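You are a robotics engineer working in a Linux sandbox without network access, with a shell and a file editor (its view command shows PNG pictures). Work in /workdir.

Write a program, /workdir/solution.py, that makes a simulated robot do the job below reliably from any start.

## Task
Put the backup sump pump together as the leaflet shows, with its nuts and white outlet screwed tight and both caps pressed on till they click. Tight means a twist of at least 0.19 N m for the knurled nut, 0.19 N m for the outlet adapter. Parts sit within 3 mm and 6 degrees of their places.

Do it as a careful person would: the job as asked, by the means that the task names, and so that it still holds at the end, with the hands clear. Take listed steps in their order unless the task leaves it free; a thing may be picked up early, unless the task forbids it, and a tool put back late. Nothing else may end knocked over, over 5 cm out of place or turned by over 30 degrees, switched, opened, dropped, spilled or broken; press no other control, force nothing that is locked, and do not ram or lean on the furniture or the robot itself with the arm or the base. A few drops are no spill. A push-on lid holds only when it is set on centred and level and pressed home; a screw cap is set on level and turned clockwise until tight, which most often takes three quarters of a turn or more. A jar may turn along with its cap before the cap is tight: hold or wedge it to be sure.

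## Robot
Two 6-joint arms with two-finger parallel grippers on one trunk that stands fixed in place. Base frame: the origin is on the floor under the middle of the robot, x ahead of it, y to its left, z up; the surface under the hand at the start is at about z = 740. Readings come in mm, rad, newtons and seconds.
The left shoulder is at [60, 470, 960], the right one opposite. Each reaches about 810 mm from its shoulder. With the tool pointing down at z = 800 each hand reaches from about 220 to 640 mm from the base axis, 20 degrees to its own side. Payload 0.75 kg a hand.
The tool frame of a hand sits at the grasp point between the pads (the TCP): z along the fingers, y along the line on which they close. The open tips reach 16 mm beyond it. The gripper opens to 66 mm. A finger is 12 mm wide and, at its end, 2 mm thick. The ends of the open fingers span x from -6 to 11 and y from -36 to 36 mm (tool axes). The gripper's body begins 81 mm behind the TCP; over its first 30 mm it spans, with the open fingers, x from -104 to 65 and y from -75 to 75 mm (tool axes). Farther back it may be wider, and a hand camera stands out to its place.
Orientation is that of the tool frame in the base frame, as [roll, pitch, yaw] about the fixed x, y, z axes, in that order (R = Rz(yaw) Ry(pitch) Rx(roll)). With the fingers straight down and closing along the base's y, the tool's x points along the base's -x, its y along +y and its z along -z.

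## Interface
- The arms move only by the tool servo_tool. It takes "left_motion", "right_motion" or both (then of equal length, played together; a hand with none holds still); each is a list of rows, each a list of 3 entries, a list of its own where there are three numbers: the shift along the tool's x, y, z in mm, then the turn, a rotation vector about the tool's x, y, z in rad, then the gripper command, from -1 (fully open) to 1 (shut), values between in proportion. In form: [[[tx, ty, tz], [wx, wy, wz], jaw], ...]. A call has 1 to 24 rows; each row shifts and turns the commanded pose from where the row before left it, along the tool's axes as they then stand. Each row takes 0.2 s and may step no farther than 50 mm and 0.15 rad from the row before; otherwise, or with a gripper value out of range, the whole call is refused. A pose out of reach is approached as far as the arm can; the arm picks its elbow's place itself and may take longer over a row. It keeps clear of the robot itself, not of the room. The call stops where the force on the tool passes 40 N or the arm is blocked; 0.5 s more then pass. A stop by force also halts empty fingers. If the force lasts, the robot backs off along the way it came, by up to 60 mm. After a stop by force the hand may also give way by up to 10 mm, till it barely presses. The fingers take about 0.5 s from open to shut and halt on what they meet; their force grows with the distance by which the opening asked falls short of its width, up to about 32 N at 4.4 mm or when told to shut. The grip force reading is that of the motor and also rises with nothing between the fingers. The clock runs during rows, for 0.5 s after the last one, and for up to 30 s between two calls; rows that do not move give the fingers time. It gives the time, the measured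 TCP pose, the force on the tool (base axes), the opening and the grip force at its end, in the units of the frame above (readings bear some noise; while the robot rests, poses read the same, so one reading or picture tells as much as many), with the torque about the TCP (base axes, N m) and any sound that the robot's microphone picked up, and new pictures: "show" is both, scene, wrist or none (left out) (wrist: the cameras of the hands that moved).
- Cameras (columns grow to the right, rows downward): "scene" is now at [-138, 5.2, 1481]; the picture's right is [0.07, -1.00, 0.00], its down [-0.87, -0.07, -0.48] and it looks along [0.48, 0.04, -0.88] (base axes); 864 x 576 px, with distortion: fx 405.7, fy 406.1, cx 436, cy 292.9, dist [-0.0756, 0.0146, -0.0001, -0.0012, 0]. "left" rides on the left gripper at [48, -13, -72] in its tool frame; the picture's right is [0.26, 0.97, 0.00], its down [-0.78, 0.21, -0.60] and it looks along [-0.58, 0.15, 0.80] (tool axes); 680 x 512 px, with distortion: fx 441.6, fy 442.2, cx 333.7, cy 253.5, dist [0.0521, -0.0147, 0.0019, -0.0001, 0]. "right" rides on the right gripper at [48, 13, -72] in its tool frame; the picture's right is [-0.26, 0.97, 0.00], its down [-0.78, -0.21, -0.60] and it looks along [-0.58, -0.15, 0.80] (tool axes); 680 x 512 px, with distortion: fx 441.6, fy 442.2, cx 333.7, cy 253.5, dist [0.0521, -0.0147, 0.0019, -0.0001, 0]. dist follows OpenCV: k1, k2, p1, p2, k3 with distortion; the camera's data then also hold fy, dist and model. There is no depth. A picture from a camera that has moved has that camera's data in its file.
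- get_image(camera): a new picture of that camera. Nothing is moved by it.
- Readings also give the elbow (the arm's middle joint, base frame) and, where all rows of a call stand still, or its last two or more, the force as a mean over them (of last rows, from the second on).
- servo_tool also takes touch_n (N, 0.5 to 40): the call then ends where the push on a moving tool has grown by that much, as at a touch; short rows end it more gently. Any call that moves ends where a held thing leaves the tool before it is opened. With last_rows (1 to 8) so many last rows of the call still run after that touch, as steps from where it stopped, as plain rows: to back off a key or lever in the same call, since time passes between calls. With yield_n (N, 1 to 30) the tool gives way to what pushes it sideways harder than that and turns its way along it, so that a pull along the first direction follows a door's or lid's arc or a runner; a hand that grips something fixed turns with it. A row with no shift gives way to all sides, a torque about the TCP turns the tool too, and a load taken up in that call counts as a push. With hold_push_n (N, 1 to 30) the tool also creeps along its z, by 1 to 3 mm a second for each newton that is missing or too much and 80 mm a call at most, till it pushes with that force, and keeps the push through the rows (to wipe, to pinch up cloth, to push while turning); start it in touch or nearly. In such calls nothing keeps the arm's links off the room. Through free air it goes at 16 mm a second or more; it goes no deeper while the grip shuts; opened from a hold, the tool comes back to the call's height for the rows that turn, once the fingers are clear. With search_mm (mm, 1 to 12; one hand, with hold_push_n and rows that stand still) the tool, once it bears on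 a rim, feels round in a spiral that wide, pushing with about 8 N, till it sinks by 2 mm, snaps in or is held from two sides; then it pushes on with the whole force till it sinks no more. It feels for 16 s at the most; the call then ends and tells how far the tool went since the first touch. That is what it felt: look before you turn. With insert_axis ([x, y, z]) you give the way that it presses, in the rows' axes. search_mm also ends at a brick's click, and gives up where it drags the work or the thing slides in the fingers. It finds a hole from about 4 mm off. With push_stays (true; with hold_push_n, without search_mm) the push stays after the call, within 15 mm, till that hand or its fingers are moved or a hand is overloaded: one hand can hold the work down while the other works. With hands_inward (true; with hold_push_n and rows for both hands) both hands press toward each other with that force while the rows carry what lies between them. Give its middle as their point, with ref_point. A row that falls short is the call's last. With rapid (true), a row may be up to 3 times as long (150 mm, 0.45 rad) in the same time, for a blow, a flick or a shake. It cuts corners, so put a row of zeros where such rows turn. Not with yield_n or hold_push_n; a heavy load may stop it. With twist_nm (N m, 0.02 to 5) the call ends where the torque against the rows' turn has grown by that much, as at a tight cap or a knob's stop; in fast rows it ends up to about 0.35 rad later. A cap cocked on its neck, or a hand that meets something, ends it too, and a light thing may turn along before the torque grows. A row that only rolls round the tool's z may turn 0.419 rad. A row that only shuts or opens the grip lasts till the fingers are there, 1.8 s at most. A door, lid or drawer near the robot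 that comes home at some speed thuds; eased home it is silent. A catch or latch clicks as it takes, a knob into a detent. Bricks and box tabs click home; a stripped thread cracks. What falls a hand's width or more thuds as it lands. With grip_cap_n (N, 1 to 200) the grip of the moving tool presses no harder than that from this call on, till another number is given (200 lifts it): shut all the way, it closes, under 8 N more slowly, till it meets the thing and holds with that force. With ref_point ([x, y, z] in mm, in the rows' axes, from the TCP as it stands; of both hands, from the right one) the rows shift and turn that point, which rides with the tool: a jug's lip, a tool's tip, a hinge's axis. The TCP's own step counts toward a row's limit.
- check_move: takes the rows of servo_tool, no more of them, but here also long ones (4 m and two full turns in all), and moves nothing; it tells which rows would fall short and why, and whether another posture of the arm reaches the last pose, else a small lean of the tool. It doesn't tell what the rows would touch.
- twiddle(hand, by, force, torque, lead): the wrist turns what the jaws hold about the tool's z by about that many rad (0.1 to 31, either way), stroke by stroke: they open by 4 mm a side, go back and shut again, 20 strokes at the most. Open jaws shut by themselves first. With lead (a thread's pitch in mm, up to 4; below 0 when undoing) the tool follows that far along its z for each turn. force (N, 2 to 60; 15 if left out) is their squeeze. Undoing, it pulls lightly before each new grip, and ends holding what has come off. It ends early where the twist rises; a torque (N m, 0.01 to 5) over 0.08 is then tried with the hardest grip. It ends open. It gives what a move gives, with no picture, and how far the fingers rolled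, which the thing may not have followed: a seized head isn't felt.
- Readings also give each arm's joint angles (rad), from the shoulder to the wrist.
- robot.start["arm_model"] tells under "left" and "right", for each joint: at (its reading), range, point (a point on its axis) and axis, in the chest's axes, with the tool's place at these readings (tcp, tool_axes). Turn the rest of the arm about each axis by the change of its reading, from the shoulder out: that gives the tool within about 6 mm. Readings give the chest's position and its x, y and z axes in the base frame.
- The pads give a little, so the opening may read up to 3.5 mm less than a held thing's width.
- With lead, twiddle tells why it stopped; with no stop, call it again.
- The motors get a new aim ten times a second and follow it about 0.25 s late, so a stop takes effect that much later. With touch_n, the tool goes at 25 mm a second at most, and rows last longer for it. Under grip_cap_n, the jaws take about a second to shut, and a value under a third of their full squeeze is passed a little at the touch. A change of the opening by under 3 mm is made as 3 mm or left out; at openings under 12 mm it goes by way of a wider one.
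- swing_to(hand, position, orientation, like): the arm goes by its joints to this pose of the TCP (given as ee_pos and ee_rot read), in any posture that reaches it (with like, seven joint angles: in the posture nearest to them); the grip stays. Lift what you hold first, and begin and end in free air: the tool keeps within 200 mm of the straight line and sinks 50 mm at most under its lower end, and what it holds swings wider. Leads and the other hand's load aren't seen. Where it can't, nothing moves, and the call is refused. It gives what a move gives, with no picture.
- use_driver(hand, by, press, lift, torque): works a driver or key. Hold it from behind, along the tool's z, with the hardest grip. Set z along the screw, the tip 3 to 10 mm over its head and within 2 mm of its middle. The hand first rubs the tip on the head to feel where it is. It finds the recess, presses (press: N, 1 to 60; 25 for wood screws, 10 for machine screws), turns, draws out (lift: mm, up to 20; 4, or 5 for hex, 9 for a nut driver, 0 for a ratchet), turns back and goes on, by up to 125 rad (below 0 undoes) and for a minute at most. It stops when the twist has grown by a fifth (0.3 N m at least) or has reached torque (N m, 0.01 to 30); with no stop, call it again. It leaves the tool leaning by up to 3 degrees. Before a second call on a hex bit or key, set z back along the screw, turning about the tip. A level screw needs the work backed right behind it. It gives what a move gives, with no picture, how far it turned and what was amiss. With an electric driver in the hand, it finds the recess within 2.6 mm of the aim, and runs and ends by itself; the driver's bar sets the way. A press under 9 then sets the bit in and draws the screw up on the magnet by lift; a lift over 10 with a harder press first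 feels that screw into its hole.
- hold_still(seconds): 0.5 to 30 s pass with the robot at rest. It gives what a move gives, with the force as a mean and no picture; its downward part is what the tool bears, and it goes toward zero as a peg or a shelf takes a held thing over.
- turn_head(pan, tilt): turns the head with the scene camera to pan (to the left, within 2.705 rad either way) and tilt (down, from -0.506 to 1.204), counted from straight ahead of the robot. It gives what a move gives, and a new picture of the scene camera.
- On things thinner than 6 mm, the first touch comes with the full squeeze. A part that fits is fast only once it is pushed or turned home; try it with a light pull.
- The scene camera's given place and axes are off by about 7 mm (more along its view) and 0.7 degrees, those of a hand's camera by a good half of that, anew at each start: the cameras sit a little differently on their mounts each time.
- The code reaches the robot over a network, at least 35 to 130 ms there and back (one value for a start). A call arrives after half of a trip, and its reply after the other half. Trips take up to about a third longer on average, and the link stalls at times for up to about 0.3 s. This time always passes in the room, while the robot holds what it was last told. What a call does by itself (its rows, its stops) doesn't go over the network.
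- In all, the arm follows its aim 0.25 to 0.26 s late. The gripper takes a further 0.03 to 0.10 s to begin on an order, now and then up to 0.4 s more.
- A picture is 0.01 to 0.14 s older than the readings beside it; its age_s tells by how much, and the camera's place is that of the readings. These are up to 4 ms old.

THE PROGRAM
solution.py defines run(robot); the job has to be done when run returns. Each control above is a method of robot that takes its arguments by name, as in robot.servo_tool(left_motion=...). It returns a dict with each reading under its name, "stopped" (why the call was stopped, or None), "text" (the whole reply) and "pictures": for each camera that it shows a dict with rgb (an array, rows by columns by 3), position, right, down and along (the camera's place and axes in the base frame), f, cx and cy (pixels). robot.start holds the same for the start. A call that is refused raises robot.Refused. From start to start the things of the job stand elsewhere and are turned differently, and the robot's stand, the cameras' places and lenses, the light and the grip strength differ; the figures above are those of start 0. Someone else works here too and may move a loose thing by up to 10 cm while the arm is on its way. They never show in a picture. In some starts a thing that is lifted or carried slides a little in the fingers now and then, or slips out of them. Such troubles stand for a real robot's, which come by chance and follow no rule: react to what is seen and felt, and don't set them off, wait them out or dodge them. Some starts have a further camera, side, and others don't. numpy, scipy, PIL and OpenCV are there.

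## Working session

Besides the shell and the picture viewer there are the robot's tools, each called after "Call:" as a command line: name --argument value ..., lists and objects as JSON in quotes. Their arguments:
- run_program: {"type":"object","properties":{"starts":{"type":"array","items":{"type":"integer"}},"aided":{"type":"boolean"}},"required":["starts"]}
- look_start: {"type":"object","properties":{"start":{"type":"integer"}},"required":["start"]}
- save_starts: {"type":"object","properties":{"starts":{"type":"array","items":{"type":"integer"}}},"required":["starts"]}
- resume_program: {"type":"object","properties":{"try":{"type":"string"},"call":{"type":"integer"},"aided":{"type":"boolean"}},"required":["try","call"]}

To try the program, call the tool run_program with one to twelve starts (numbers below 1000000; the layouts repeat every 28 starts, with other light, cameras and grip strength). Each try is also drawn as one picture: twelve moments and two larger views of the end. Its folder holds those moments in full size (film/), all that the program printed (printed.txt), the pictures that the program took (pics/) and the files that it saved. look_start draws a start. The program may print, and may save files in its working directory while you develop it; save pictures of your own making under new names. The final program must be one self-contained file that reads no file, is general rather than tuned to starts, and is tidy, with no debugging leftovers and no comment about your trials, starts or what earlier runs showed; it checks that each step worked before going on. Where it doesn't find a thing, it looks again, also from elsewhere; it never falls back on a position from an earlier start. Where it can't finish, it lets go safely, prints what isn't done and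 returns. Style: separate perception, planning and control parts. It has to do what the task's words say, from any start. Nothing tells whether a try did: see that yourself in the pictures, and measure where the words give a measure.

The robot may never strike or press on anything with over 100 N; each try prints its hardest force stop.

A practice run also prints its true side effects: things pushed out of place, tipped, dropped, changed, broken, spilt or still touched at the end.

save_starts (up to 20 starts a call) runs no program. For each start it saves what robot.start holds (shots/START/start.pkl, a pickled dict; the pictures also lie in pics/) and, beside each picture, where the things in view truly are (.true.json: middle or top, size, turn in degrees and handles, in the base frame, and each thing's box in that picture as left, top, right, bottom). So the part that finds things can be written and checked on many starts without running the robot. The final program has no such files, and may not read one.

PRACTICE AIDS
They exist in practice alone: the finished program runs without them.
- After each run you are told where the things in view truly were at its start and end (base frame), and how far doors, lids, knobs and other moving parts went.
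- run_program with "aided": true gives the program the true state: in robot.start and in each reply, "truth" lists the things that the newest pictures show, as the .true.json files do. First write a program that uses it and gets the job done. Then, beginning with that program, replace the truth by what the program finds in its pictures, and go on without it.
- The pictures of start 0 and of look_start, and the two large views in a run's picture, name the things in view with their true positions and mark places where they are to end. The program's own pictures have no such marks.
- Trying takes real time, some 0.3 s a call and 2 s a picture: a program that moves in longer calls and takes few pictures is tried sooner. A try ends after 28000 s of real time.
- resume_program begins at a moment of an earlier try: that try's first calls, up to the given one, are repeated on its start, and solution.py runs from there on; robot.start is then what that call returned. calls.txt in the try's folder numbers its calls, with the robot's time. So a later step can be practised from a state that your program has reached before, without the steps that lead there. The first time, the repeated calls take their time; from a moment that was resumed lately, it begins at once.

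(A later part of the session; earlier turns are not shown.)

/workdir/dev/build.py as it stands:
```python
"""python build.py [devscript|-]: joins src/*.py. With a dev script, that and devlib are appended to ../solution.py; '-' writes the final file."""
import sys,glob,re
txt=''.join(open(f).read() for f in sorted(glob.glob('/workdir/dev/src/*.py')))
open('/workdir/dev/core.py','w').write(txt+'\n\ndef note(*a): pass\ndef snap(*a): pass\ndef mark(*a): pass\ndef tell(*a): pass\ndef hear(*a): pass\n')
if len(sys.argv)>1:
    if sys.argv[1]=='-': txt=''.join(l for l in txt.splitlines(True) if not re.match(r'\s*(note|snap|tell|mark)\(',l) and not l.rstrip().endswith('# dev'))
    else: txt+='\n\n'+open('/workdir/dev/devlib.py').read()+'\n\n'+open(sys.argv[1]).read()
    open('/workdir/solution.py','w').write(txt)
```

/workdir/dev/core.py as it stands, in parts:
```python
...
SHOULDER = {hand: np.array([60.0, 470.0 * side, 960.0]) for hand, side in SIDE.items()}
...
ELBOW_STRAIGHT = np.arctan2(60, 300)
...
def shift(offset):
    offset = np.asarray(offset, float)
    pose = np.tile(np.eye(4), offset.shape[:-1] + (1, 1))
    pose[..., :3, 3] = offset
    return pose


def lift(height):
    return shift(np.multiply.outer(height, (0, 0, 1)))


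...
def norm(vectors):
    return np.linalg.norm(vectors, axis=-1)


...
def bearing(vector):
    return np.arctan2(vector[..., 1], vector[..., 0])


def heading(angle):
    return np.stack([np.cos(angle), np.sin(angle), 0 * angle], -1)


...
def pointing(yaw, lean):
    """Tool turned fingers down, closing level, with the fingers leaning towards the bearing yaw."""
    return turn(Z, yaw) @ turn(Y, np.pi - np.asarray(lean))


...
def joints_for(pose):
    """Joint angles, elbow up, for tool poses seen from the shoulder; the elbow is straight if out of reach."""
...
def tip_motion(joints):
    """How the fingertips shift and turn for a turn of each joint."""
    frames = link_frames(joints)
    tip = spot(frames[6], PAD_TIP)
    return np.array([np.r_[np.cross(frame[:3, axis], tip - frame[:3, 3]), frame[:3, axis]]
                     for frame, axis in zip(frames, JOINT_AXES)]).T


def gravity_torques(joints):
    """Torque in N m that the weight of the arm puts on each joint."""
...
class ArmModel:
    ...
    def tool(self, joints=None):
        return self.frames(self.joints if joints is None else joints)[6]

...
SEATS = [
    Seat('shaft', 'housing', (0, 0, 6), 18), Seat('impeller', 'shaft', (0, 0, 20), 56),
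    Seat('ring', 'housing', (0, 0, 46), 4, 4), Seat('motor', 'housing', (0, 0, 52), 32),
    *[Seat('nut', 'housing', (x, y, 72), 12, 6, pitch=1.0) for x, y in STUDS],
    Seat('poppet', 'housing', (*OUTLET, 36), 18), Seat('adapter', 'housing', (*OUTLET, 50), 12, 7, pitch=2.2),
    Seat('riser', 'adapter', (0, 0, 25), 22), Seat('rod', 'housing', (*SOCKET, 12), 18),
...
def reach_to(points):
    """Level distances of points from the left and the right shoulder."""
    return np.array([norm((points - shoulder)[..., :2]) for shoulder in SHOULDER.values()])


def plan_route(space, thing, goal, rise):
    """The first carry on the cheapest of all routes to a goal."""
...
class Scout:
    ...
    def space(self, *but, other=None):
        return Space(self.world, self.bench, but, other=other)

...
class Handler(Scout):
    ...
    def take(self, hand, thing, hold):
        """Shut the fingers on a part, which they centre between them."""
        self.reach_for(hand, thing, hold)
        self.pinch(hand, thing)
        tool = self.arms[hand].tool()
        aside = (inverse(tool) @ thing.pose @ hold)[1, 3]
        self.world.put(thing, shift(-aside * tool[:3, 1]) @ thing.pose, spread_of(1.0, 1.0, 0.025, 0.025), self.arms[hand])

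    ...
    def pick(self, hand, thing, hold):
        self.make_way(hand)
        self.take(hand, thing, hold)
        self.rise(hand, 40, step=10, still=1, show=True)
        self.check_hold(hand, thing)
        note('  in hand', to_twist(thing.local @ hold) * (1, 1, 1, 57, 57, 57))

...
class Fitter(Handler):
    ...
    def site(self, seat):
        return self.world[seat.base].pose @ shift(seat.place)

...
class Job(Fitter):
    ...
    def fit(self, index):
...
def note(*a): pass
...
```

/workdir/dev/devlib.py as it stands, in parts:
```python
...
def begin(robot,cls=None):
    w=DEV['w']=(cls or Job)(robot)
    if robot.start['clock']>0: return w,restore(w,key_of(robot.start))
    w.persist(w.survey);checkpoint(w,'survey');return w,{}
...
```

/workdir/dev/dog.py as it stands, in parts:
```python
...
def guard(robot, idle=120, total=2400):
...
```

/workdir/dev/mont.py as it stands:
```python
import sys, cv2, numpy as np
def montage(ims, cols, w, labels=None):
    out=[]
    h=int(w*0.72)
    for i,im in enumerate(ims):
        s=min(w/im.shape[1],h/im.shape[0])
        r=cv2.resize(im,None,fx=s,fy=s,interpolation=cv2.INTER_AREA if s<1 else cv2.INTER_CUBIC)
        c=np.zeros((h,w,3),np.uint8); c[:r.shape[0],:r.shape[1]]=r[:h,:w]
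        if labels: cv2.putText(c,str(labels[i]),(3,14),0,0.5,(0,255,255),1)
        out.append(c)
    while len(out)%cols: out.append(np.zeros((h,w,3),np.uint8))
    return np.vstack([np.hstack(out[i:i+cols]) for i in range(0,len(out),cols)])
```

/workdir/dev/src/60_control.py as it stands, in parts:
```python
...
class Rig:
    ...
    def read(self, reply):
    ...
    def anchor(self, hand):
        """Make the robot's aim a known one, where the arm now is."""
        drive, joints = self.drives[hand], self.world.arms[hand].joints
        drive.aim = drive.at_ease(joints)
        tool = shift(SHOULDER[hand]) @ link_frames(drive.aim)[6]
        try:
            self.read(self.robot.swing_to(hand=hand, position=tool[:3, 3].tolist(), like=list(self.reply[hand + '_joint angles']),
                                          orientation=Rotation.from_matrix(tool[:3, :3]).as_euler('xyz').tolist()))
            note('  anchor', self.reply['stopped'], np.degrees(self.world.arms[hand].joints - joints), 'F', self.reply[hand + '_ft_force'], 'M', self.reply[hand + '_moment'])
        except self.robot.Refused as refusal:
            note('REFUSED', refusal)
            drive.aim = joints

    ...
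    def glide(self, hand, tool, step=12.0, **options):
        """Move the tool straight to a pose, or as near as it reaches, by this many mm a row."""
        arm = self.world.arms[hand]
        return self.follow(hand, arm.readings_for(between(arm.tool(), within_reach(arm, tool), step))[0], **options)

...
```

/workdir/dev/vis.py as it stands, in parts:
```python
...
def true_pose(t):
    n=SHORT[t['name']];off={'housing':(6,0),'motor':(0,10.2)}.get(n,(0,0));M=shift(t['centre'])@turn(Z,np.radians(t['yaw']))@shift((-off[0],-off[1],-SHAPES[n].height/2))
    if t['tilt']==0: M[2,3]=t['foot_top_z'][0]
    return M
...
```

```bash
cd /workdir/dev; python - <<'EOF'
p='src/60_control.py';s=open(p).read()
s=s.replace('''orientation=Rotation.from_matrix(tool[:3, :3]).as_euler('xyz').tolist()))
''','''orientation=Rotation.from_matrix(tool[:3, :3]).as_euler('xyz').tolist()))
            note('  anchor', self.reply['stopped'], np.degrees(self.world.arms[hand].joints - joints), 'F', self.reply[hand + '_ft_force'], 'M', self.reply[hand + '_moment'])
''')
open(p,'w').write(s)
EOF
cat > y2.py <<'EOF'
def run(robot):
    robot=guard(robot,total=1500)
    w,extra=begin(robot);rig=w.rig;m=w.world['motor'];seat=SEATS[3]
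    leg=plan_route(w.space(),m,w.site(seat),57);hand=leg.hand;arm=w.arms[hand];d=rig.drives[hand]
    def log(t): note(t,'lag',np.degrees(d.aim-arm.joints),'q',np.degrees(arm.joints),'tool',arm.tool()[:3,3],'F',rig.reply[hand+'_ft_force'],'tau',gravity_torques(arm.joints)[1])
    note('learnt',np.degrees(d.learnt))
    w.take(hand,m,leg.hold);log('shut');note('learnt',np.degrees(d.learnt));t0=arm.tool()
    rig.glide(hand,lift(40)@t0,10,free=False);log('up')
    for k in range(8): rig.read(robot.hold_still(seconds=.5));log('wait')
    for h in range(50,130,10):
        rig.glide(hand,lift(h)@t0,5,free=False);log('up%d'%h)
    for k in range(3): rig.read(robot.hold_still(seconds=1));log('wait')
    u=heading(bearing(SHOULDER[hand]-t0[:3,3]))
    for k in range(1,6):
        rig.glide(hand,shift(20*k*u)@lift(120)@t0,10,free=False);log('in%d'%k)
    for h in (80,120,160):
        rig.glide(hand,shift(100*u)@lift(h)@t0,10,free=False);log('h%d'%h)
EOF
python build.py y2.py
```

```text
(no output)
```

Call:
resume_program --try "032_start0" --call 102 --aided true

```text
start 0: the program ran to its end; ended at 328 s after 32 calls; force stops 0; side effects: standby motor is still touched; picture: runs/033_start0/film.png
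truly, at the start (base frame, mm): pump housing middle [444.0, -18.0, 782.0], turned 102.0 degrees; impeller shaft middle [590.0, -195.0, 782.0], turned -90.0 degrees; impeller middle [405.0, 451.0, 766.0], turned 157.0 degrees; seal ring middle [402.0, 302.0, 752.0], turned -90.0 degrees; pump motor middle [553.0, 235.0, 776.0], turned 73.0 degrees; check poppet middle [539.0, -438.0, 759.0], turned -144.0 degrees; riser pipe middle [481.0, -465.0, 780.0], turned 126.0 degrees; float rod middle [590.0, -315.0, 811.0], turned -90.0 degrees; float bumper middle [288.0, -32.0, 747.0], turned -90.0 degrees; float middle [422.0, -264.0, 765.0], turned 106.0 degrees; knurled nut middle [431.0, -199.0, 748.0], turned -77.0 degrees; knurled nut middle [603.0, -29.0, 748.0], turned -138.0 degrees; knurled nut middle [379.0, 194.0, 748.0], turned 156.0 degrees; terminal cap middle [667.0, 483.0, 750.0], turned -83.0 degrees; outlet adapter middle [510.0, -361.0, 763.0], turned 91.0 degrees; float stop middle [441.0, -356.0, 749.0], turned 31.0 degrees
truly, at the end (base frame, mm): pump housing middle [421.0, 6.0, 782.0], turned 98.0 degrees; impeller middle [422.0, 1.0, 790.0], turned -154.0 degrees; seal ring middle [423.0, 0.0, 789.0], turned 177.0 degrees; pump motor middle [461.0, 281.0, 927.0], turned 73.0 degrees; check poppet middle [539.0, -438.0, 759.0], turned -144.0 degrees; riser pipe middle [481.0, -465.0, 780.0], turned 126.0 degrees; float rod middle [590.0, -315.0, 811.0], turned -90.0 degrees; float bumper middle [288.0, -32.0, 747.0], turned -90.0 degrees; float middle [422.0, -264.0, 765.0], turned 106.0 degrees; knurled nut middle [431.0, -199.0, 748.0], turned -77.0 degrees; knurled nut middle [603.0, -29.0, 748.0], turned -138.0 degrees; knurled nut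 middle [379.0, 194.0, 748.0], turned 156.0 degrees; terminal cap middle [667.0, 483.0, 750.0], turned -83.0 degrees; outlet adapter middle [510.0, -361.0, 763.0], turned 91.0 degrees; float stop middle [441.0, -356.0, 749.0], turned 31.0 degrees; leaflet middle [805.0, 78.0, 873.0], turned -95.0 degrees
```

```bash
cd /workdir/dev; W=250 ./lg | grep -v -E ' pic |settle|  at '
```

```text
 279.4 leg motor left goal 1.87 goal [0.4 0.2] lean 10.0
 279.4 learnt [[-0.   0.7  0.4  0.1  0.4  0.2]
 [-0.   0.9 -0.2 -0.1 -0.   0.3]]
 290.9   shut motor 55.7 31.9
 290.9 shut lag [-0.2 -1.1  0.8 -0.2 -0.9  0. ] q [-24.   49.9  64.2  -4.8  61.1  59.9] tool [566.  216.7 787.9] F [0.9, 1.1, 7.0] tau 9.81
 290.9 learnt [[ 0.1  1.3 -0.5  0.1  0.8  0.2]
 [ 0.1  1.3 -0.9 -0.   0.6  0.3]]
 292.5 up lag [-0.2 -3.7 -0.1 -0.2 -0.6 -0.2] q [-24.1  47.2  63.4  -4.3  65.8  58.9] tool [561.5 218.5 816.8] F [3.6, -1.3, -12.1] tau 9.72
 293.5 wait lag [-0.2 -3.6 -0.1 -0.2 -0.6 -0.3] q [-24.1  47.1  63.4  -4.3  65.8  59. ] tool [561.8 218.6 818.3] F [6.4, -1.3, -12.0] tau 9.71
 294.6 wait lag [-0.2 -3.6 -0.  -0.2 -0.7 -0.3] q [-24.1  47.1  63.3  -4.3  66.   59. ] tool [562.  218.5 818.8] F [5.7, -2.8, -11.2] tau 9.72
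 295.6 wait lag [-0.2 -3.5 -0.  -0.1 -0.6 -0.4] q [-24.1  47.   63.4  -4.3  65.9  59. ] tool [562.1 218.1 819.3] F [6.1, -3.3, -11.2] tau 9.71
 296.7 wait lag [-0.2 -3.5  0.1 -0.1 -0.7 -0.3] q [-24.1  47.   63.2  -4.3  66.   59. ] tool [562.3 218.  819.8] F [5.3, -2.2, -10.3] tau 9.72
 297.8 wait lag [-0.2 -3.4 -0.  -0.2 -0.6 -0.3] q [-24.1  46.9  63.3  -4.3  65.9  58.9] tool [562.4 218.  820.3] F [5.8, -3.3, -11.6] tau 9.71
 298.8 wait lag [-0.2 -3.4  0.1 -0.2 -0.7 -0.3] q [-24.1  46.9  63.2  -4.3  66.   58.9] tool [562.5 217.9 820.8] F [6.4, -1.8, -11.6] tau 9.71
 299.9 wait lag [-0.2 -3.4  0.2 -0.1 -0.8 -0.4] q [-24.1  46.9  63.2  -4.4  66.   59. ] tool [562.9 217.9 821.3] F [5.5, -2.3, -10.8] tau 9.72
 300.9 wait lag [-0.2 -3.3  0.1 -0.2 -0.7 -0.3] q [-24.1  46.9  63.2  -4.3  65.9  59. ] tool [563.1 217.9 821.7] F [5.8, -3.0, -10.4] tau 9.72
 302.3 up50 lag [-0.1 -3.6 -0.1 -0.3 -0.6 -0.3] q [-24.2  46.4  62.9  -4.1  67.1  58.8] tool [561.6 218.5 827.3] F [8.0, -3.5, -11.1] tau 9.7
 303.9 up60 lag [ 0.2 -3.9  0.1 -0.4 -0.7 -0.2] q [-24.2  45.9  62.   -4.1  68.5  58.4] tool [561.7 217.4 836. ] F [3.6, -1.6, -11.7] tau 9.7
 305.4 up70 lag [ 0.1 -3.7  0.1 -0.2 -0.9 -0.1] q [-24.2  45.1  61.3  -4.2  70.1  58.1] tool [561.7 217.4 847.5] F [7.6, -3.9, -9.9] tau 9.67
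 307.0 up80 lag [ 0.1 -3.8 -0.1 -0.2 -0.6 -0.3] q [-24.1  44.5  60.7  -4.1  71.2  58.4] tool [562.  217.8 856.2] F [3.5, -1.6, -10.9] tau 9.66
 308.7 up90 lag [ 0.  -3.7  0.1 -0.1 -0.8 -0.3] q [-24.1  44.   59.6  -4.2  73.   57.8] tool [562.2 217.5 867.3] F [7.0, -2.7, -10.5] tau 9.65
 310.2 up100 lag [ 0.  -4.2  0.4 -0.2 -0.9 -0. ] q [-24.1  43.9  58.2  -3.9  74.5  57.3] tool [563.3 218.  874.8] F [5.0, -1.5, -11.8] tau 9.66
 311.9 up110 lag [ 0.  -3.7 -0.1 -0.4 -0.6  0.2] q [-24.1  43.   57.6  -3.7  75.8  57.2] tool [563.  218.6 886.3] F [4.0, -0.6, -10.1] tau 9.63
 313.5 up120 lag [ 0.  -3.9 -0.1 -0.3 -0.4 -0.1] q [-24.1  42.8  56.3  -3.7  77.2  57.2] tool [563.9 217.9 895.1] F [4.2, -2.1, -11.7] tau 9.63
 315.0 wait lag [ 0.  -3.9  0.1 -0.3 -0.6 -0. ] q [-24.2  42.8  56.1  -3.7  77.4  57.2] tool [564.  217.7 896.1] F [4.7, -1.4, -10.5] tau 9.64
 316.6 wait lag [ 0.  -3.8  0.1 -0.3 -0.6 -0.2] q [-24.1  42.7  56.1  -3.8  77.4  57.4] tool [564.1 217.7 897.2] F [5.1, -2.0, -9.9] tau 9.63
 318.1 wait lag [ 0.  -3.7  0.1 -0.2 -0.5 -0.1] q [-24.1  42.6  56.2  -3.8  77.2  57.3] tool [564.3 217.5 898. ] F [5.7, -2.3, -10.8] tau 9.63
 319.3 in1 lag [ 0.1 -3.8  1.1 -0.4 -1.3  0.2] q [-24.1  37.9  64.4  -3.9  73.9  57.6] tool [546.8 225.5 899.4] F [15.0, -7.3, -7.1] tau 9.22
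 320.5 in2 lag [ 0.2 -3.3  0.3 -0.5 -0.6  0.4] q [-24.1  33.1  73.   -3.9  69.9  58.1] tool [527.7 235.2 899.3] F [13.1, -6.2, -6.6] tau 8.75
 321.5 in3 lag [ 0.1 -3.1  0.4 -0.4 -0.6 -0.3] q [-23.9  29.   79.8  -4.2  67.1  59.3] tool [509.9 243.9 900.4] F [11.5, -7.0, -8.0] tau 8.33
 322.4 in4 lag [ 0.2 -2.9  0.1 -0.5 -0.3  0.1] q [-23.8  25.1  86.4  -4.2  64.3  59.6] tool [491.7 253.1 900.2] F [11.4, -5.1, -7.7] tau 7.89
 323.4 in5 lag [ 0.  -3.1  0.5 -0.3 -0.6 -0.2] q [-23.5  21.8  91.7  -4.7  62.5  60.4] tool [475.1 262.3 900.4] F [10.7, -4.2, -7.2] tau 7.5
 324.7 h80 lag [-0.  -0.9  0.3 -0.5 -1.   0.2] q [-23.5  24.3  95.2  -5.1  56.5  61.2] tool [473.2 263.7 864.8] F [0.3, -0.9, -2.6] tau 7.56
 326.3 h120 lag [-0.1 -2.7 -0.7  0.2 -0.1 -0.9] q [-23.4  21.4  92.6  -5.   62.2  60.7] tool [472.1 263.7 899.3] F [2.0, -1.7, -10.8] tau 7.45
 327.9 h160 lag [-0.3 -3.  -0.5  0.  -0.4 -0.6] q [-23.4  19.2  88.1  -4.4  69.1  59.3] tool [473.2 263.6 938.2] F [3.1, -1.1, -10.8] tau 7.39
```

```bash
cd /workdir/dev; cat > y2.py <<'EOF'
def run(robot):
    robot=guard(robot,total=1500)
    w,extra=begin(robot);rig=w.rig;m=w.world['motor'];seat=SEATS[3]
    hand='left';arm=w.arms[hand];d=rig.drives[hand];read=rig.read
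    def log(r): read(r);note('call','lag',np.degrees(d.aim-arm.joints),'q',np.degrees(arm.joints),'tool',arm.tool()[:3,3],'F',rig.reply[hand+'_ft_force'],'learnt',np.degrees(d.learnt[:,1:3]).ravel())
    rig.read=log
    try: w.fit(3)
    except Setback as e: note('SETBACK',e)
EOF
python build.py y2.py
```

```text
(no output)
```

Call:
resume_program --try "032_start0" --call 102 --aided true

```text
start 0: the program ran to its end; ended at 297 s after 9 calls; force stops 1, the hardest at 40 N; side effects: standby motor is still touched; picture: runs/034_start0/film.png
truly, at the start (base frame, mm): pump housing middle [444.0, -18.0, 782.0], turned 102.0 degrees; impeller shaft middle [590.0, -195.0, 782.0], turned -90.0 degrees; impeller middle [405.0, 451.0, 766.0], turned 157.0 degrees; seal ring middle [402.0, 302.0, 752.0], turned -90.0 degrees; pump motor middle [553.0, 235.0, 776.0], turned 73.0 degrees; check poppet middle [539.0, -438.0, 759.0], turned -144.0 degrees; riser pipe middle [481.0, -465.0, 780.0], turned 126.0 degrees; float rod middle [590.0, -315.0, 811.0], turned -90.0 degrees; float bumper middle [288.0, -32.0, 747.0], turned -90.0 degrees; float middle [422.0, -264.0, 765.0], turned 106.0 degrees; knurled nut middle [431.0, -199.0, 748.0], turned -77.0 degrees; knurled nut middle [603.0, -29.0, 748.0], turned -138.0 degrees; knurled nut middle [379.0, 194.0, 748.0], turned 156.0 degrees; terminal cap middle [667.0, 483.0, 750.0], turned -83.0 degrees; outlet adapter middle [510.0, -361.0, 763.0], turned 91.0 degrees; float stop middle [441.0, -356.0, 749.0], turned 31.0 degrees
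truly, at the end (base frame, mm): pump housing middle [421.0, 6.0, 782.0], turned 98.0 degrees; impeller middle [422.0, 1.0, 790.0], turned -154.0 degrees; seal ring middle [423.0, 0.0, 789.0], turned 177.0 degrees; pump motor middle [537.0, 240.0, 825.0], turned 73.0 degrees; check poppet middle [539.0, -438.0, 759.0], turned -144.0 degrees; riser pipe middle [481.0, -465.0, 780.0], turned 126.0 degrees; float rod middle [590.0, -315.0, 811.0], turned -90.0 degrees; float bumper middle [288.0, -32.0, 747.0], turned -90.0 degrees; float middle [422.0, -264.0, 765.0], turned 106.0 degrees; knurled nut middle [431.0, -199.0, 748.0], turned -77.0 degrees; knurled nut middle [603.0, -29.0, 748.0], turned -138.0 degrees; knurled nut middle [379.0, 194.0, 748.0], turned 156.0 degrees; terminal cap middle [667.0, 483.0, 750.0], turned -83.0 degrees; outlet adapter middle [510.0, -361.0, 763.0], turned 91.0 degrees; float stop middle [441.0, -356.0, 749.0], turned 31.0 degrees; leaflet middle [805.0, 78.0, 873.0], turned -95.0 degrees
```

```bash
cd /workdir/dev; W=250 ./lg | grep -v -E ' pic |settle|  at '
```

```text
 279.4 [real 0] ===== motor
 279.4 leg motor left goal 1.87 goal [0.4 0.2] lean 10.0
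 284.7 call lag [-0.  -2.7  0.9 -0.2 -0.8 -0.2] q [-22.6  41.4  63.1  -4.2  70.9  59.8] tool [564.2 233.1 874.8] F [12.4, -4.6, -1.7] learnt [ 0.7  0.4  0.9 -0.2]
 286.6 call lag [-0.2 -0.8  0.5 -0.3 -0.4 -0. ] q [-23.3  44.6  65.1  -4.4  65.6  59.8] tool [563.4 226.2 834. ] F [0.5, -0.7, 3.2] learnt [ 0.8 -0.1  1.  -0.5]
 289.1 call lag [-0.2 -1.   0.4 -0.3 -0.9 -0.1] q [-24.   50.   64.5  -4.7  61.4  60.1] tool [563.8 218.1 786.3] F [-8.8, 4.0, 2.4] learnt [ 1.  -0.1  1.1 -0.5]
 290.1 call lag [-0.2 -2.8  0.8 -0.2 -0.6 -0.1] q [-24.1  49.5  64.5  -4.9  60.8  60.1] tool [566.5 216.1 790.7] F [10.7, -4.0, -2.8] learnt [ 1.2 -0.1  1.3 -0.6]
 290.9 call lag [-0.2 -1.   0.9 -0.  -0.5 -0.1] q [-24.1  49.8  64.5  -4.8  61.   60. ] tool [565.2 216.9 787.6] F [-5.2, 2.3, 1.9] learnt [ 1.1 -0.2  1.2 -0.7]
 292.3 call lag [-0.2 -1.1  0.9 -0.1 -0.6 -0. ] q [-24.1  49.8  64.5  -4.7  61.   60. ] tool [565.  217.  787.3] F [-6.0, 2.0, 3.4] learnt [ 1.3 -0.3  1.2 -0.7]
 292.3   shut motor 55.7 32.2
 294.1 call lag [-0.2 -3.9  0.   0.1 -0.5 -0.7] q [-24.1  47.4  63.5  -4.4  65.8  59.3] tool [560.8 218.3 815.5] F [4.0, -1.7, -11.6] learnt [ 1.3 -0.3  1.2 -0.7]
 294.1   in hand [ 0.2 -0.1 -1.4 -0.2 -0.7 -0.1]
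 295.9 call lag [-29.4   1.8 -18.1   8.3   5.6 -56.5] q [-24.4  47.2  58.9  -3.7  74.9  57.5] tool [552.4 220.2 838.9] F [-0.9, -0.3, -3.4] learnt [ 1.7 -0.2  1.9 -0.4]
 295.9   stop stopped in row 5 (left hand): the force on the tool passed its limit at 40 N (the readings are from after the  F [-0.9, -0.3, -3.4] M [0.08, 0.1, -0.01]
 296.7 call lag [-0.1 -2.4 -0.6 -0.1 -0.  -0.1] q [-24.4  47.1  59.9  -3.6  74.4  57.2] tool [549.9 221.5 834.9] F [10.3, -4.5, -7.9] learnt [ 1.7 -0.2  1.9 -0.4]
 296.7   anchor None [-0.  -0.1  1.   0.1 -0.5 -0.3] F [10.3, -4.5, -7.9] M [0.07, 0.1, -0.03]
 296.7 SETBACK the left arm was stopped on its way
```

```bash
cd /workdir/dev; cat > y2.py <<'EOF'
def run(robot):
    robot=guard(robot,total=1500)
    w,extra=begin(robot);rig=w.rig;m=w.world['motor'];seat=SEATS[3]
    leg=plan_route(w.space(),m,w.site(seat),57);hand=leg.hand;arm=w.arms[hand];d=rig.drives[hand]
    def log(t): note(t,'lag',np.degrees(d.aim-arm.joints),'q',np.degrees(arm.joints),'tool',arm.tool()[:3,3],'F',rig.reply[hand+'_ft_force'])
    w.pick(hand,m,leg.hold);t0=arm.tool();log('picked')
    u=heading(bearing(SHOULDER[hand]-t0[:3,3]))
    for base,name in ((t0,'here'),(shift(-45*u)@t0,'far'),(shift(100*u)@t0,'near')):
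        for step in (7,11,16,25):
            rig.glide(hand,lift(70)@base,6,free=False);
            ok=rig.glide(hand,lift(150)@base,step,free=False);log('%s up %d %s'%(name,step,ok))
            if not ok: break
    base=lift(110)@shift(-45*u)@t0
    for step in (7,12,20,30):
        rig.glide(hand,base,6,free=False)
        ok=rig.glide(hand,shift(120*u)@base,step,free=False);log('in %d %s'%(step,ok))
        if not ok: break
    for step in (7,12,20,30):
        rig.glide(hand,shift(120*u)@base,6,free=False)
        ok=rig.glide(hand,base,step,free=False);log('out %d %s'%(step,ok))
        if not ok: break
EOF
python build.py y2.py
```

```text
(no output)
```

Call:
resume_program --try "032_start0" --call 102 --aided true

```text
start 0: the program ran to its end; ended at 346 s after 36 calls; force stops 9, the hardest at 40 N; side effects: standby motor is still touched; picture: runs/035_start0/film.png
truly, at the start (base frame, mm): pump housing middle [444.0, -18.0, 782.0], turned 102.0 degrees; impeller shaft middle [590.0, -195.0, 782.0], turned -90.0 degrees; impeller middle [405.0, 451.0, 766.0], turned 157.0 degrees; seal ring middle [402.0, 302.0, 752.0], turned -90.0 degrees; pump motor middle [553.0, 235.0, 776.0], turned 73.0 degrees; check poppet middle [539.0, -438.0, 759.0], turned -144.0 degrees; riser pipe middle [481.0, -465.0, 780.0], turned 126.0 degrees; float rod middle [590.0, -315.0, 811.0], turned -90.0 degrees; float bumper middle [288.0, -32.0, 747.0], turned -90.0 degrees; float middle [422.0, -264.0, 765.0], turned 106.0 degrees; knurled nut middle [431.0, -199.0, 748.0], turned -77.0 degrees; knurled nut middle [603.0, -29.0, 748.0], turned -138.0 degrees; knurled nut middle [379.0, 194.0, 748.0], turned 156.0 degrees; terminal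 cap middle [667.0, 483.0, 750.0], turned -83.0 degrees; outlet adapter middle [510.0, -361.0, 763.0], turned 91.0 degrees; float stop middle [441.0, -356.0, 749.0], turned 31.0 degrees
truly, at the end (base frame, mm): pump housing middle [421.0, 6.0, 782.0], turned 98.0 degrees; impeller middle [422.0, 1.0, 790.0], turned -154.0 degrees; seal ring middle [423.0, 0.0, 789.0], turned 177.0 degrees; pump motor middle [582.0, 221.0, 900.0], turned 74.0 degrees; check poppet middle [539.0, -438.0, 759.0], turned -144.0 degrees; riser pipe middle [481.0, -465.0, 780.0], turned 126.0 degrees; float rod middle [590.0, -315.0, 811.0], turned -90.0 degrees; float bumper middle [288.0, -32.0, 747.0], turned -90.0 degrees; float middle [422.0, -264.0, 765.0], turned 106.0 degrees; knurled nut middle [431.0, -199.0, 748.0], turned -77.0 degrees; knurled nut middle [603.0, -29.0, 748.0], turned -138.0 degrees; knurled nut middle [379.0, 194.0, 748.0], turned 156.0 degrees; terminal cap middle [667.0, 483.0, 750.0], turned -83.0 degrees; outlet adapter middle [510.0, -361.0, 763.0], turned 91.0 degrees; float stop middle [441.0, -356.0, 749.0], turned 31.0 degrees; leaflet middle [805.0, 78.0, 873.0], turned -95.0 degrees
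```

```bash
cd /workdir/dev; W=250 ./lg | grep -v -E ' pic |settle|  at '
```

```text
 279.4 leg motor left goal 1.87 goal [0.4 0.2] lean 10.0
 290.9   shut motor 55.7 32.1
 292.6   in hand [-0.6 -0.1 -1.3 -0.3 -0.8 -0.1]
 292.6 picked lag [-0.2 -5.2 -0.4  0.1 -0.4 -0.6] q [-24.1  48.9  63.6  -4.4  65.9  59.4] tool [556.5 220.9 800.1] F [14.7, -6.6, -17.7]
 295.5   stop stopped in row 11 (left hand): the force on the tool passed its limit at 40 N (the readings are from after the F [-0.3, 0.5, -3.4] M [0.09, 0.14, -0.03]
 296.3   anchor None [-0.   0.   0.3  0.1 -0.3 -0.2] F [9.0, -4.4, -9.1] M [0.14, 0.01, -0.06]
 300.9 here up 7 True lag [-0.1 -3.  -1.6 -0.2  0.4 -0.2] q [-24.2  40.8  49.7  -3.4  87.6  55.6] tool [554.9 221.7 948.1] F [3.6, -2.2, -11.0]
 306.4 here up 11 True lag [ 0.  -3.1 -1.2 -0.2  0.1 -0.4] q [-24.2  40.8  49.5  -3.4  87.8  55.8] tool [555.2 221.9 949.6] F [3.9, -1.9, -10.6]
 311.3 here up 16 True lag [-0.  -3.2 -1.1 -0.1  0.4 -0.2] q [-24.2  43.2  49.5  -3.7  87.4  55.6] tool [555.3 220.9 927.1] F [5.0, -1.5, -10.3]
 315.3 here up 25 True lag [ 0.  -6.  -1.3 -0.1  0.6 -0.3] q [-24.2  43.7  49.6  -3.5  87.3  55.7] tool [554.9 221.2 920.9] F [26.3, -12.2, -13.5]
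 319.8   stop stopped in row 4 (left hand): the force on the tool passed its limit at 40 N (the readings are from after the  F [-0.3, -0.1, -4.2] M [0.01, 0.09, -0.04]
 320.6   anchor None [-0.  -0.2  0.4  0.1 -0.2 -0. ] F [5.3, -2.0, -6.2] M [0.05, 0.07, -0.02]
 320.6 far up 7 False lag [-0.1 -2.5 -0.3 -0.2 -0.3 -0.3] q [-24.3  58.9  31.6  -3.2  89.6  54.8] tool [590.3 205.1 862.8] F [5.3, -2.0, -6.2]
 322.0   stop stopped in row 3 (left hand): the force on the tool passed its limit at 40 N (the readings are from after the  F [-8.1, 4.2, -4.8] M [-0.08, -0.01, 0.02]
 322.8   anchor None [ 0.  -0.   0.5 -0.1 -0.1  0.1] F [-5.2, 2.5, -7.9] M [-0.07, -0.16, -0.03]
 324.2   stop stopped in row 3 (left hand): the force on the tool passed its limit at 40 N (the readings are from after the  F [-8.7, 5.2, -5.2] M [-0.07, -0.01, -0.03]
 324.9   anchor None [-0.   0.1  0.3  0.  -0.2 -0. ] F [0.7, 0.3, -7.3] M [-0.11, -0.2, -0.02]
 324.9 near up 7 False lag [-0.1 -2.7 -0.2 -0.1 -0.2 -0.3] q [-24.3  57.4  46.5  -3.1  82.8  55.3] tool [559.6 219.8 801.6] F [0.7, 0.3, -7.3]
 330.6   stop stopped in row 3 (left hand): the force on the tool passed its limit at 40 N (the readings are from after the  F [-11.9, 5.8, -6.0] M [-0.09, -0.14, -0.02]
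 331.4   anchor None [-0.  -0.2  0.2  0.  -0.3 -0. ] F [12.1, -5.1, -5.5] M [0.06, 0.11, 0.01]
 331.4 in 7 False lag [-0.1 -2.4 -0.1 -0.1 -0.3 -0.3] q [-24.4  57.5  34.6  -3.4  89.9  54.6] tool [581.6 208.2 862.3] F [12.1, -5.1, -5.5]
 332.4   stop stopped in row 3 (left hand): the force on the tool passed its limit at 40 N (the readings are from after the  F [-11.9, 5.9, -5.7] M [-0.11, -0.19, 0.01]
 333.2   anchor None [-0.   0.  -0.1  0.  -0.1 -0. ] F [11.4, -4.4, -6.3] M [0.04, 0.08, -0.04]
 336.3 out 7 True lag [ 0.  -1.7 -0.7 -0.3 -0.1 -0.2] q [-24.4  59.2  23.3  -3.6  96.   54.2] tool [592.7 202.6 904. ] F [5.9, -2.2, -5.2]
 337.6   stop stopped in row 3 (left hand): the force on the tool passed its limit at 40 N (the readings are from after the  F [-6.7, 3.8, -5.9] M [-0.02, -0.02, 0.02]
 338.4   anchor None [-0.  -0.2  1.6  0.1 -0.9 -0. ] F [-1.6, 0.7, -9.7] M [-0.08, -0.16, -0.03]
 339.8 out 12 True lag [-0.  -1.3 -2.  -0.4  0.6 -0.3] q [-24.4  58.8  24.5  -3.5  95.3  54.3] tool [592.2 203.5 901.8] F [-6.3, 2.8, -7.7]
 341.1   stop stopped in row 3 (left hand): the force on the tool passed its limit at 40 N (the readings are from after the  F [-8.6, 3.5, -4.9] M [-0.02, -0.02, 0.01]
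 341.9   anchor None [-0.  -0.1  0.8  0.2 -0.3  0. ] F [3.5, -1.5, -6.8] M [-0.02, 0.07, 0.0]
 343.0 out 20 True lag [-0.1 -0.9 -1.6 -0.3  0.5 -0.4] q [-24.3  58.4  24.2  -3.5  95.4  54.4] tool [593.1 203.2 907.3] F [-8.3, 2.9, -7.2]
 344.4   stop stopped in row 3 (left hand): the force on the tool passed its limit at 40 N (the readings are from after the  F [-6.2, 2.8, -4.6] M [-0.02, 0.05, -0.02]
 345.2   anchor None [ 0.   0.1  0.1 -0.   0.   0. ] F [5.9, -1.9, -5.5] M [0.12, 0.07, -0.06]
 346.2 out 30 True lag [-0.  -0.8 -1.2 -0.4  0.5 -0. ] q [-24.3  58.3  23.8  -3.5  95.4  54.1] tool [594.1 202.6 910.8] F [1.3, -1.3, -4.6]
```

```bash
cd /workdir/dev; cat > t20.py <<'EOF'
from vis import *
R=[]
for s in range(28):
    M=[true_pose(t) for t in true_things(s) if t['name']=='pump motor'][0];R.append(reach_to(M[:3,3])[0])
print(np.array(R).round())
for r in (480,520,560,600,640):
  for z in (790,890):
    o=[]
    for l in (0,10,20,30,40,50):
        T=shift((r,0,z-960))@pointing(0,np.radians(l));q=joints_for(T);J=tip_motion(q);Ji=np.linalg.inv(np.r_[J[:3]/1000,J[3:]]).T
        o.append('%4.1f/%3.0f/%4.1f'%(gravity_torques(q)[1]+7*r/1000,np.degrees(q[2]-ELBOW_STRAIGHT),norm(Ji[:3,1])))
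    print(r,z,*o,sep='  ')
EOF
python t20.py
```

```text
[556. 521. 483. 444. 485. 505. 561. 610. 506. 479. 553. 510. 560. 504. 544. 576. 584. 537. 488. 602. 550. 554. 615. 489. 515. 523. 682. 503.]
480  790  11.9/ 75/ 3.4  11.4/ 85/ 3.3  11.0/ 94/ 3.3  10.6/102/ 3.3  10.3/109/ 3.5  10.2/114/ 3.6
480  890  11.6/ 70/ 3.5  11.1/ 80/ 3.3  10.5/ 90/ 3.3  10.1/ 99/ 3.3   9.8/107/ 3.4   9.5/114/ 3.6
520  790  12.9/ 61/ 3.7  12.4/ 73/ 3.4  12.0/ 84/ 3.3  11.6/ 92/ 3.3  11.3/ 99/ 3.3  11.2/105/ 3.4
520  890  12.7/ 56/ 4.0  12.2/ 68/ 3.5  11.6/ 79/ 3.3  11.2/ 89/ 3.3  10.8/ 97/ 3.3  10.6/104/ 3.4
560  790  14.0/ 45/ 4.7  13.5/ 60/ 3.8  13.0/ 71/ 3.4  12.6/ 81/ 3.3  12.3/ 89/ 3.3  12.1/ 95/ 3.3
560  890  13.8/ 37/ 5.5  13.3/ 54/ 4.1  12.7/ 67/ 3.6  12.3/ 78/ 3.3  11.9/ 87/ 3.3  11.7/ 95/ 3.3
600  790  15.1/ 15/12.6  14.5/ 42/ 4.9  14.1/ 57/ 3.9  13.7/ 69/ 3.5  13.3/ 78/ 3.3  13.1/ 84/ 3.3
600  890  14.9/  0/36148885336141752.0  14.4/ 34/ 5.8  13.8/ 52/ 4.1  13.4/ 65/ 3.6  13.0/ 76/ 3.4  12.7/ 84/ 3.3Traceback (most recent call last):
  File "/workdir/dev/t20.py", line 10, in <module>
    T=shift((r,0,z-960))@pointing(0,np.radians(l));q=joints_for(T);J=tip_motion(q);Ji=np.linalg.inv(np.r_[J[:3]/1000,J[3:]]).T
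                                                                                      ~~~~~~~~~~~~~^^^^^^^^^^^^^^^^^^^^^^^^^
    ainv = _umath_linalg.inv(a, signature=signature)
    raise LinAlgError("Singular matrix")
numpy.linalg.LinAlgError: Singular matrix
```

```bash
cd /workdir; ls; ls dev; wc -l dev/src/*
```

```text
dev
pics
runs
shots
solution.py
start0
view
__pycache__
arm0.py
ba.py
ba2.pkl
ba2.py
build.py
cams_008_start3.pkl
ck
core.py
devlib.py
dog.py
errm.py
fitfinger.py
geo.py
kin.py
lay.py
ld.py
lg
maps.py
mont.py
mounts.pkl
old
ov.py
posed.pkl
posed.py
shapes.py
src
t1.py
t10.py
t11.py
t12.py
t13.py
t14.py
t15.py
t16.py
t17.py
t18.py
t19.py
t2.py
t20.py
t3.py
t4.py
t5.py
t6.py
t7.py
t8.py
t9.py
tones.pkl
topv.py
vis.py
x1.py
x2.py
x3.py
x4.py
x5.py
x6.py
x7.py
x8.py
y1.py
y2.py
    14 dev/src/00_head.py
   173 dev/src/10_geometry.py
   151 dev/src/20_parts.py
   315 dev/src/30_vision.py
   288 dev/src/40_world.py
   185 dev/src/45_bench.py
   430 dev/src/50_plan.py
   134 dev/src/60_control.py
   257 dev/src/70_skills.py
   222 dev/src/80_job.py
  2169 total
```

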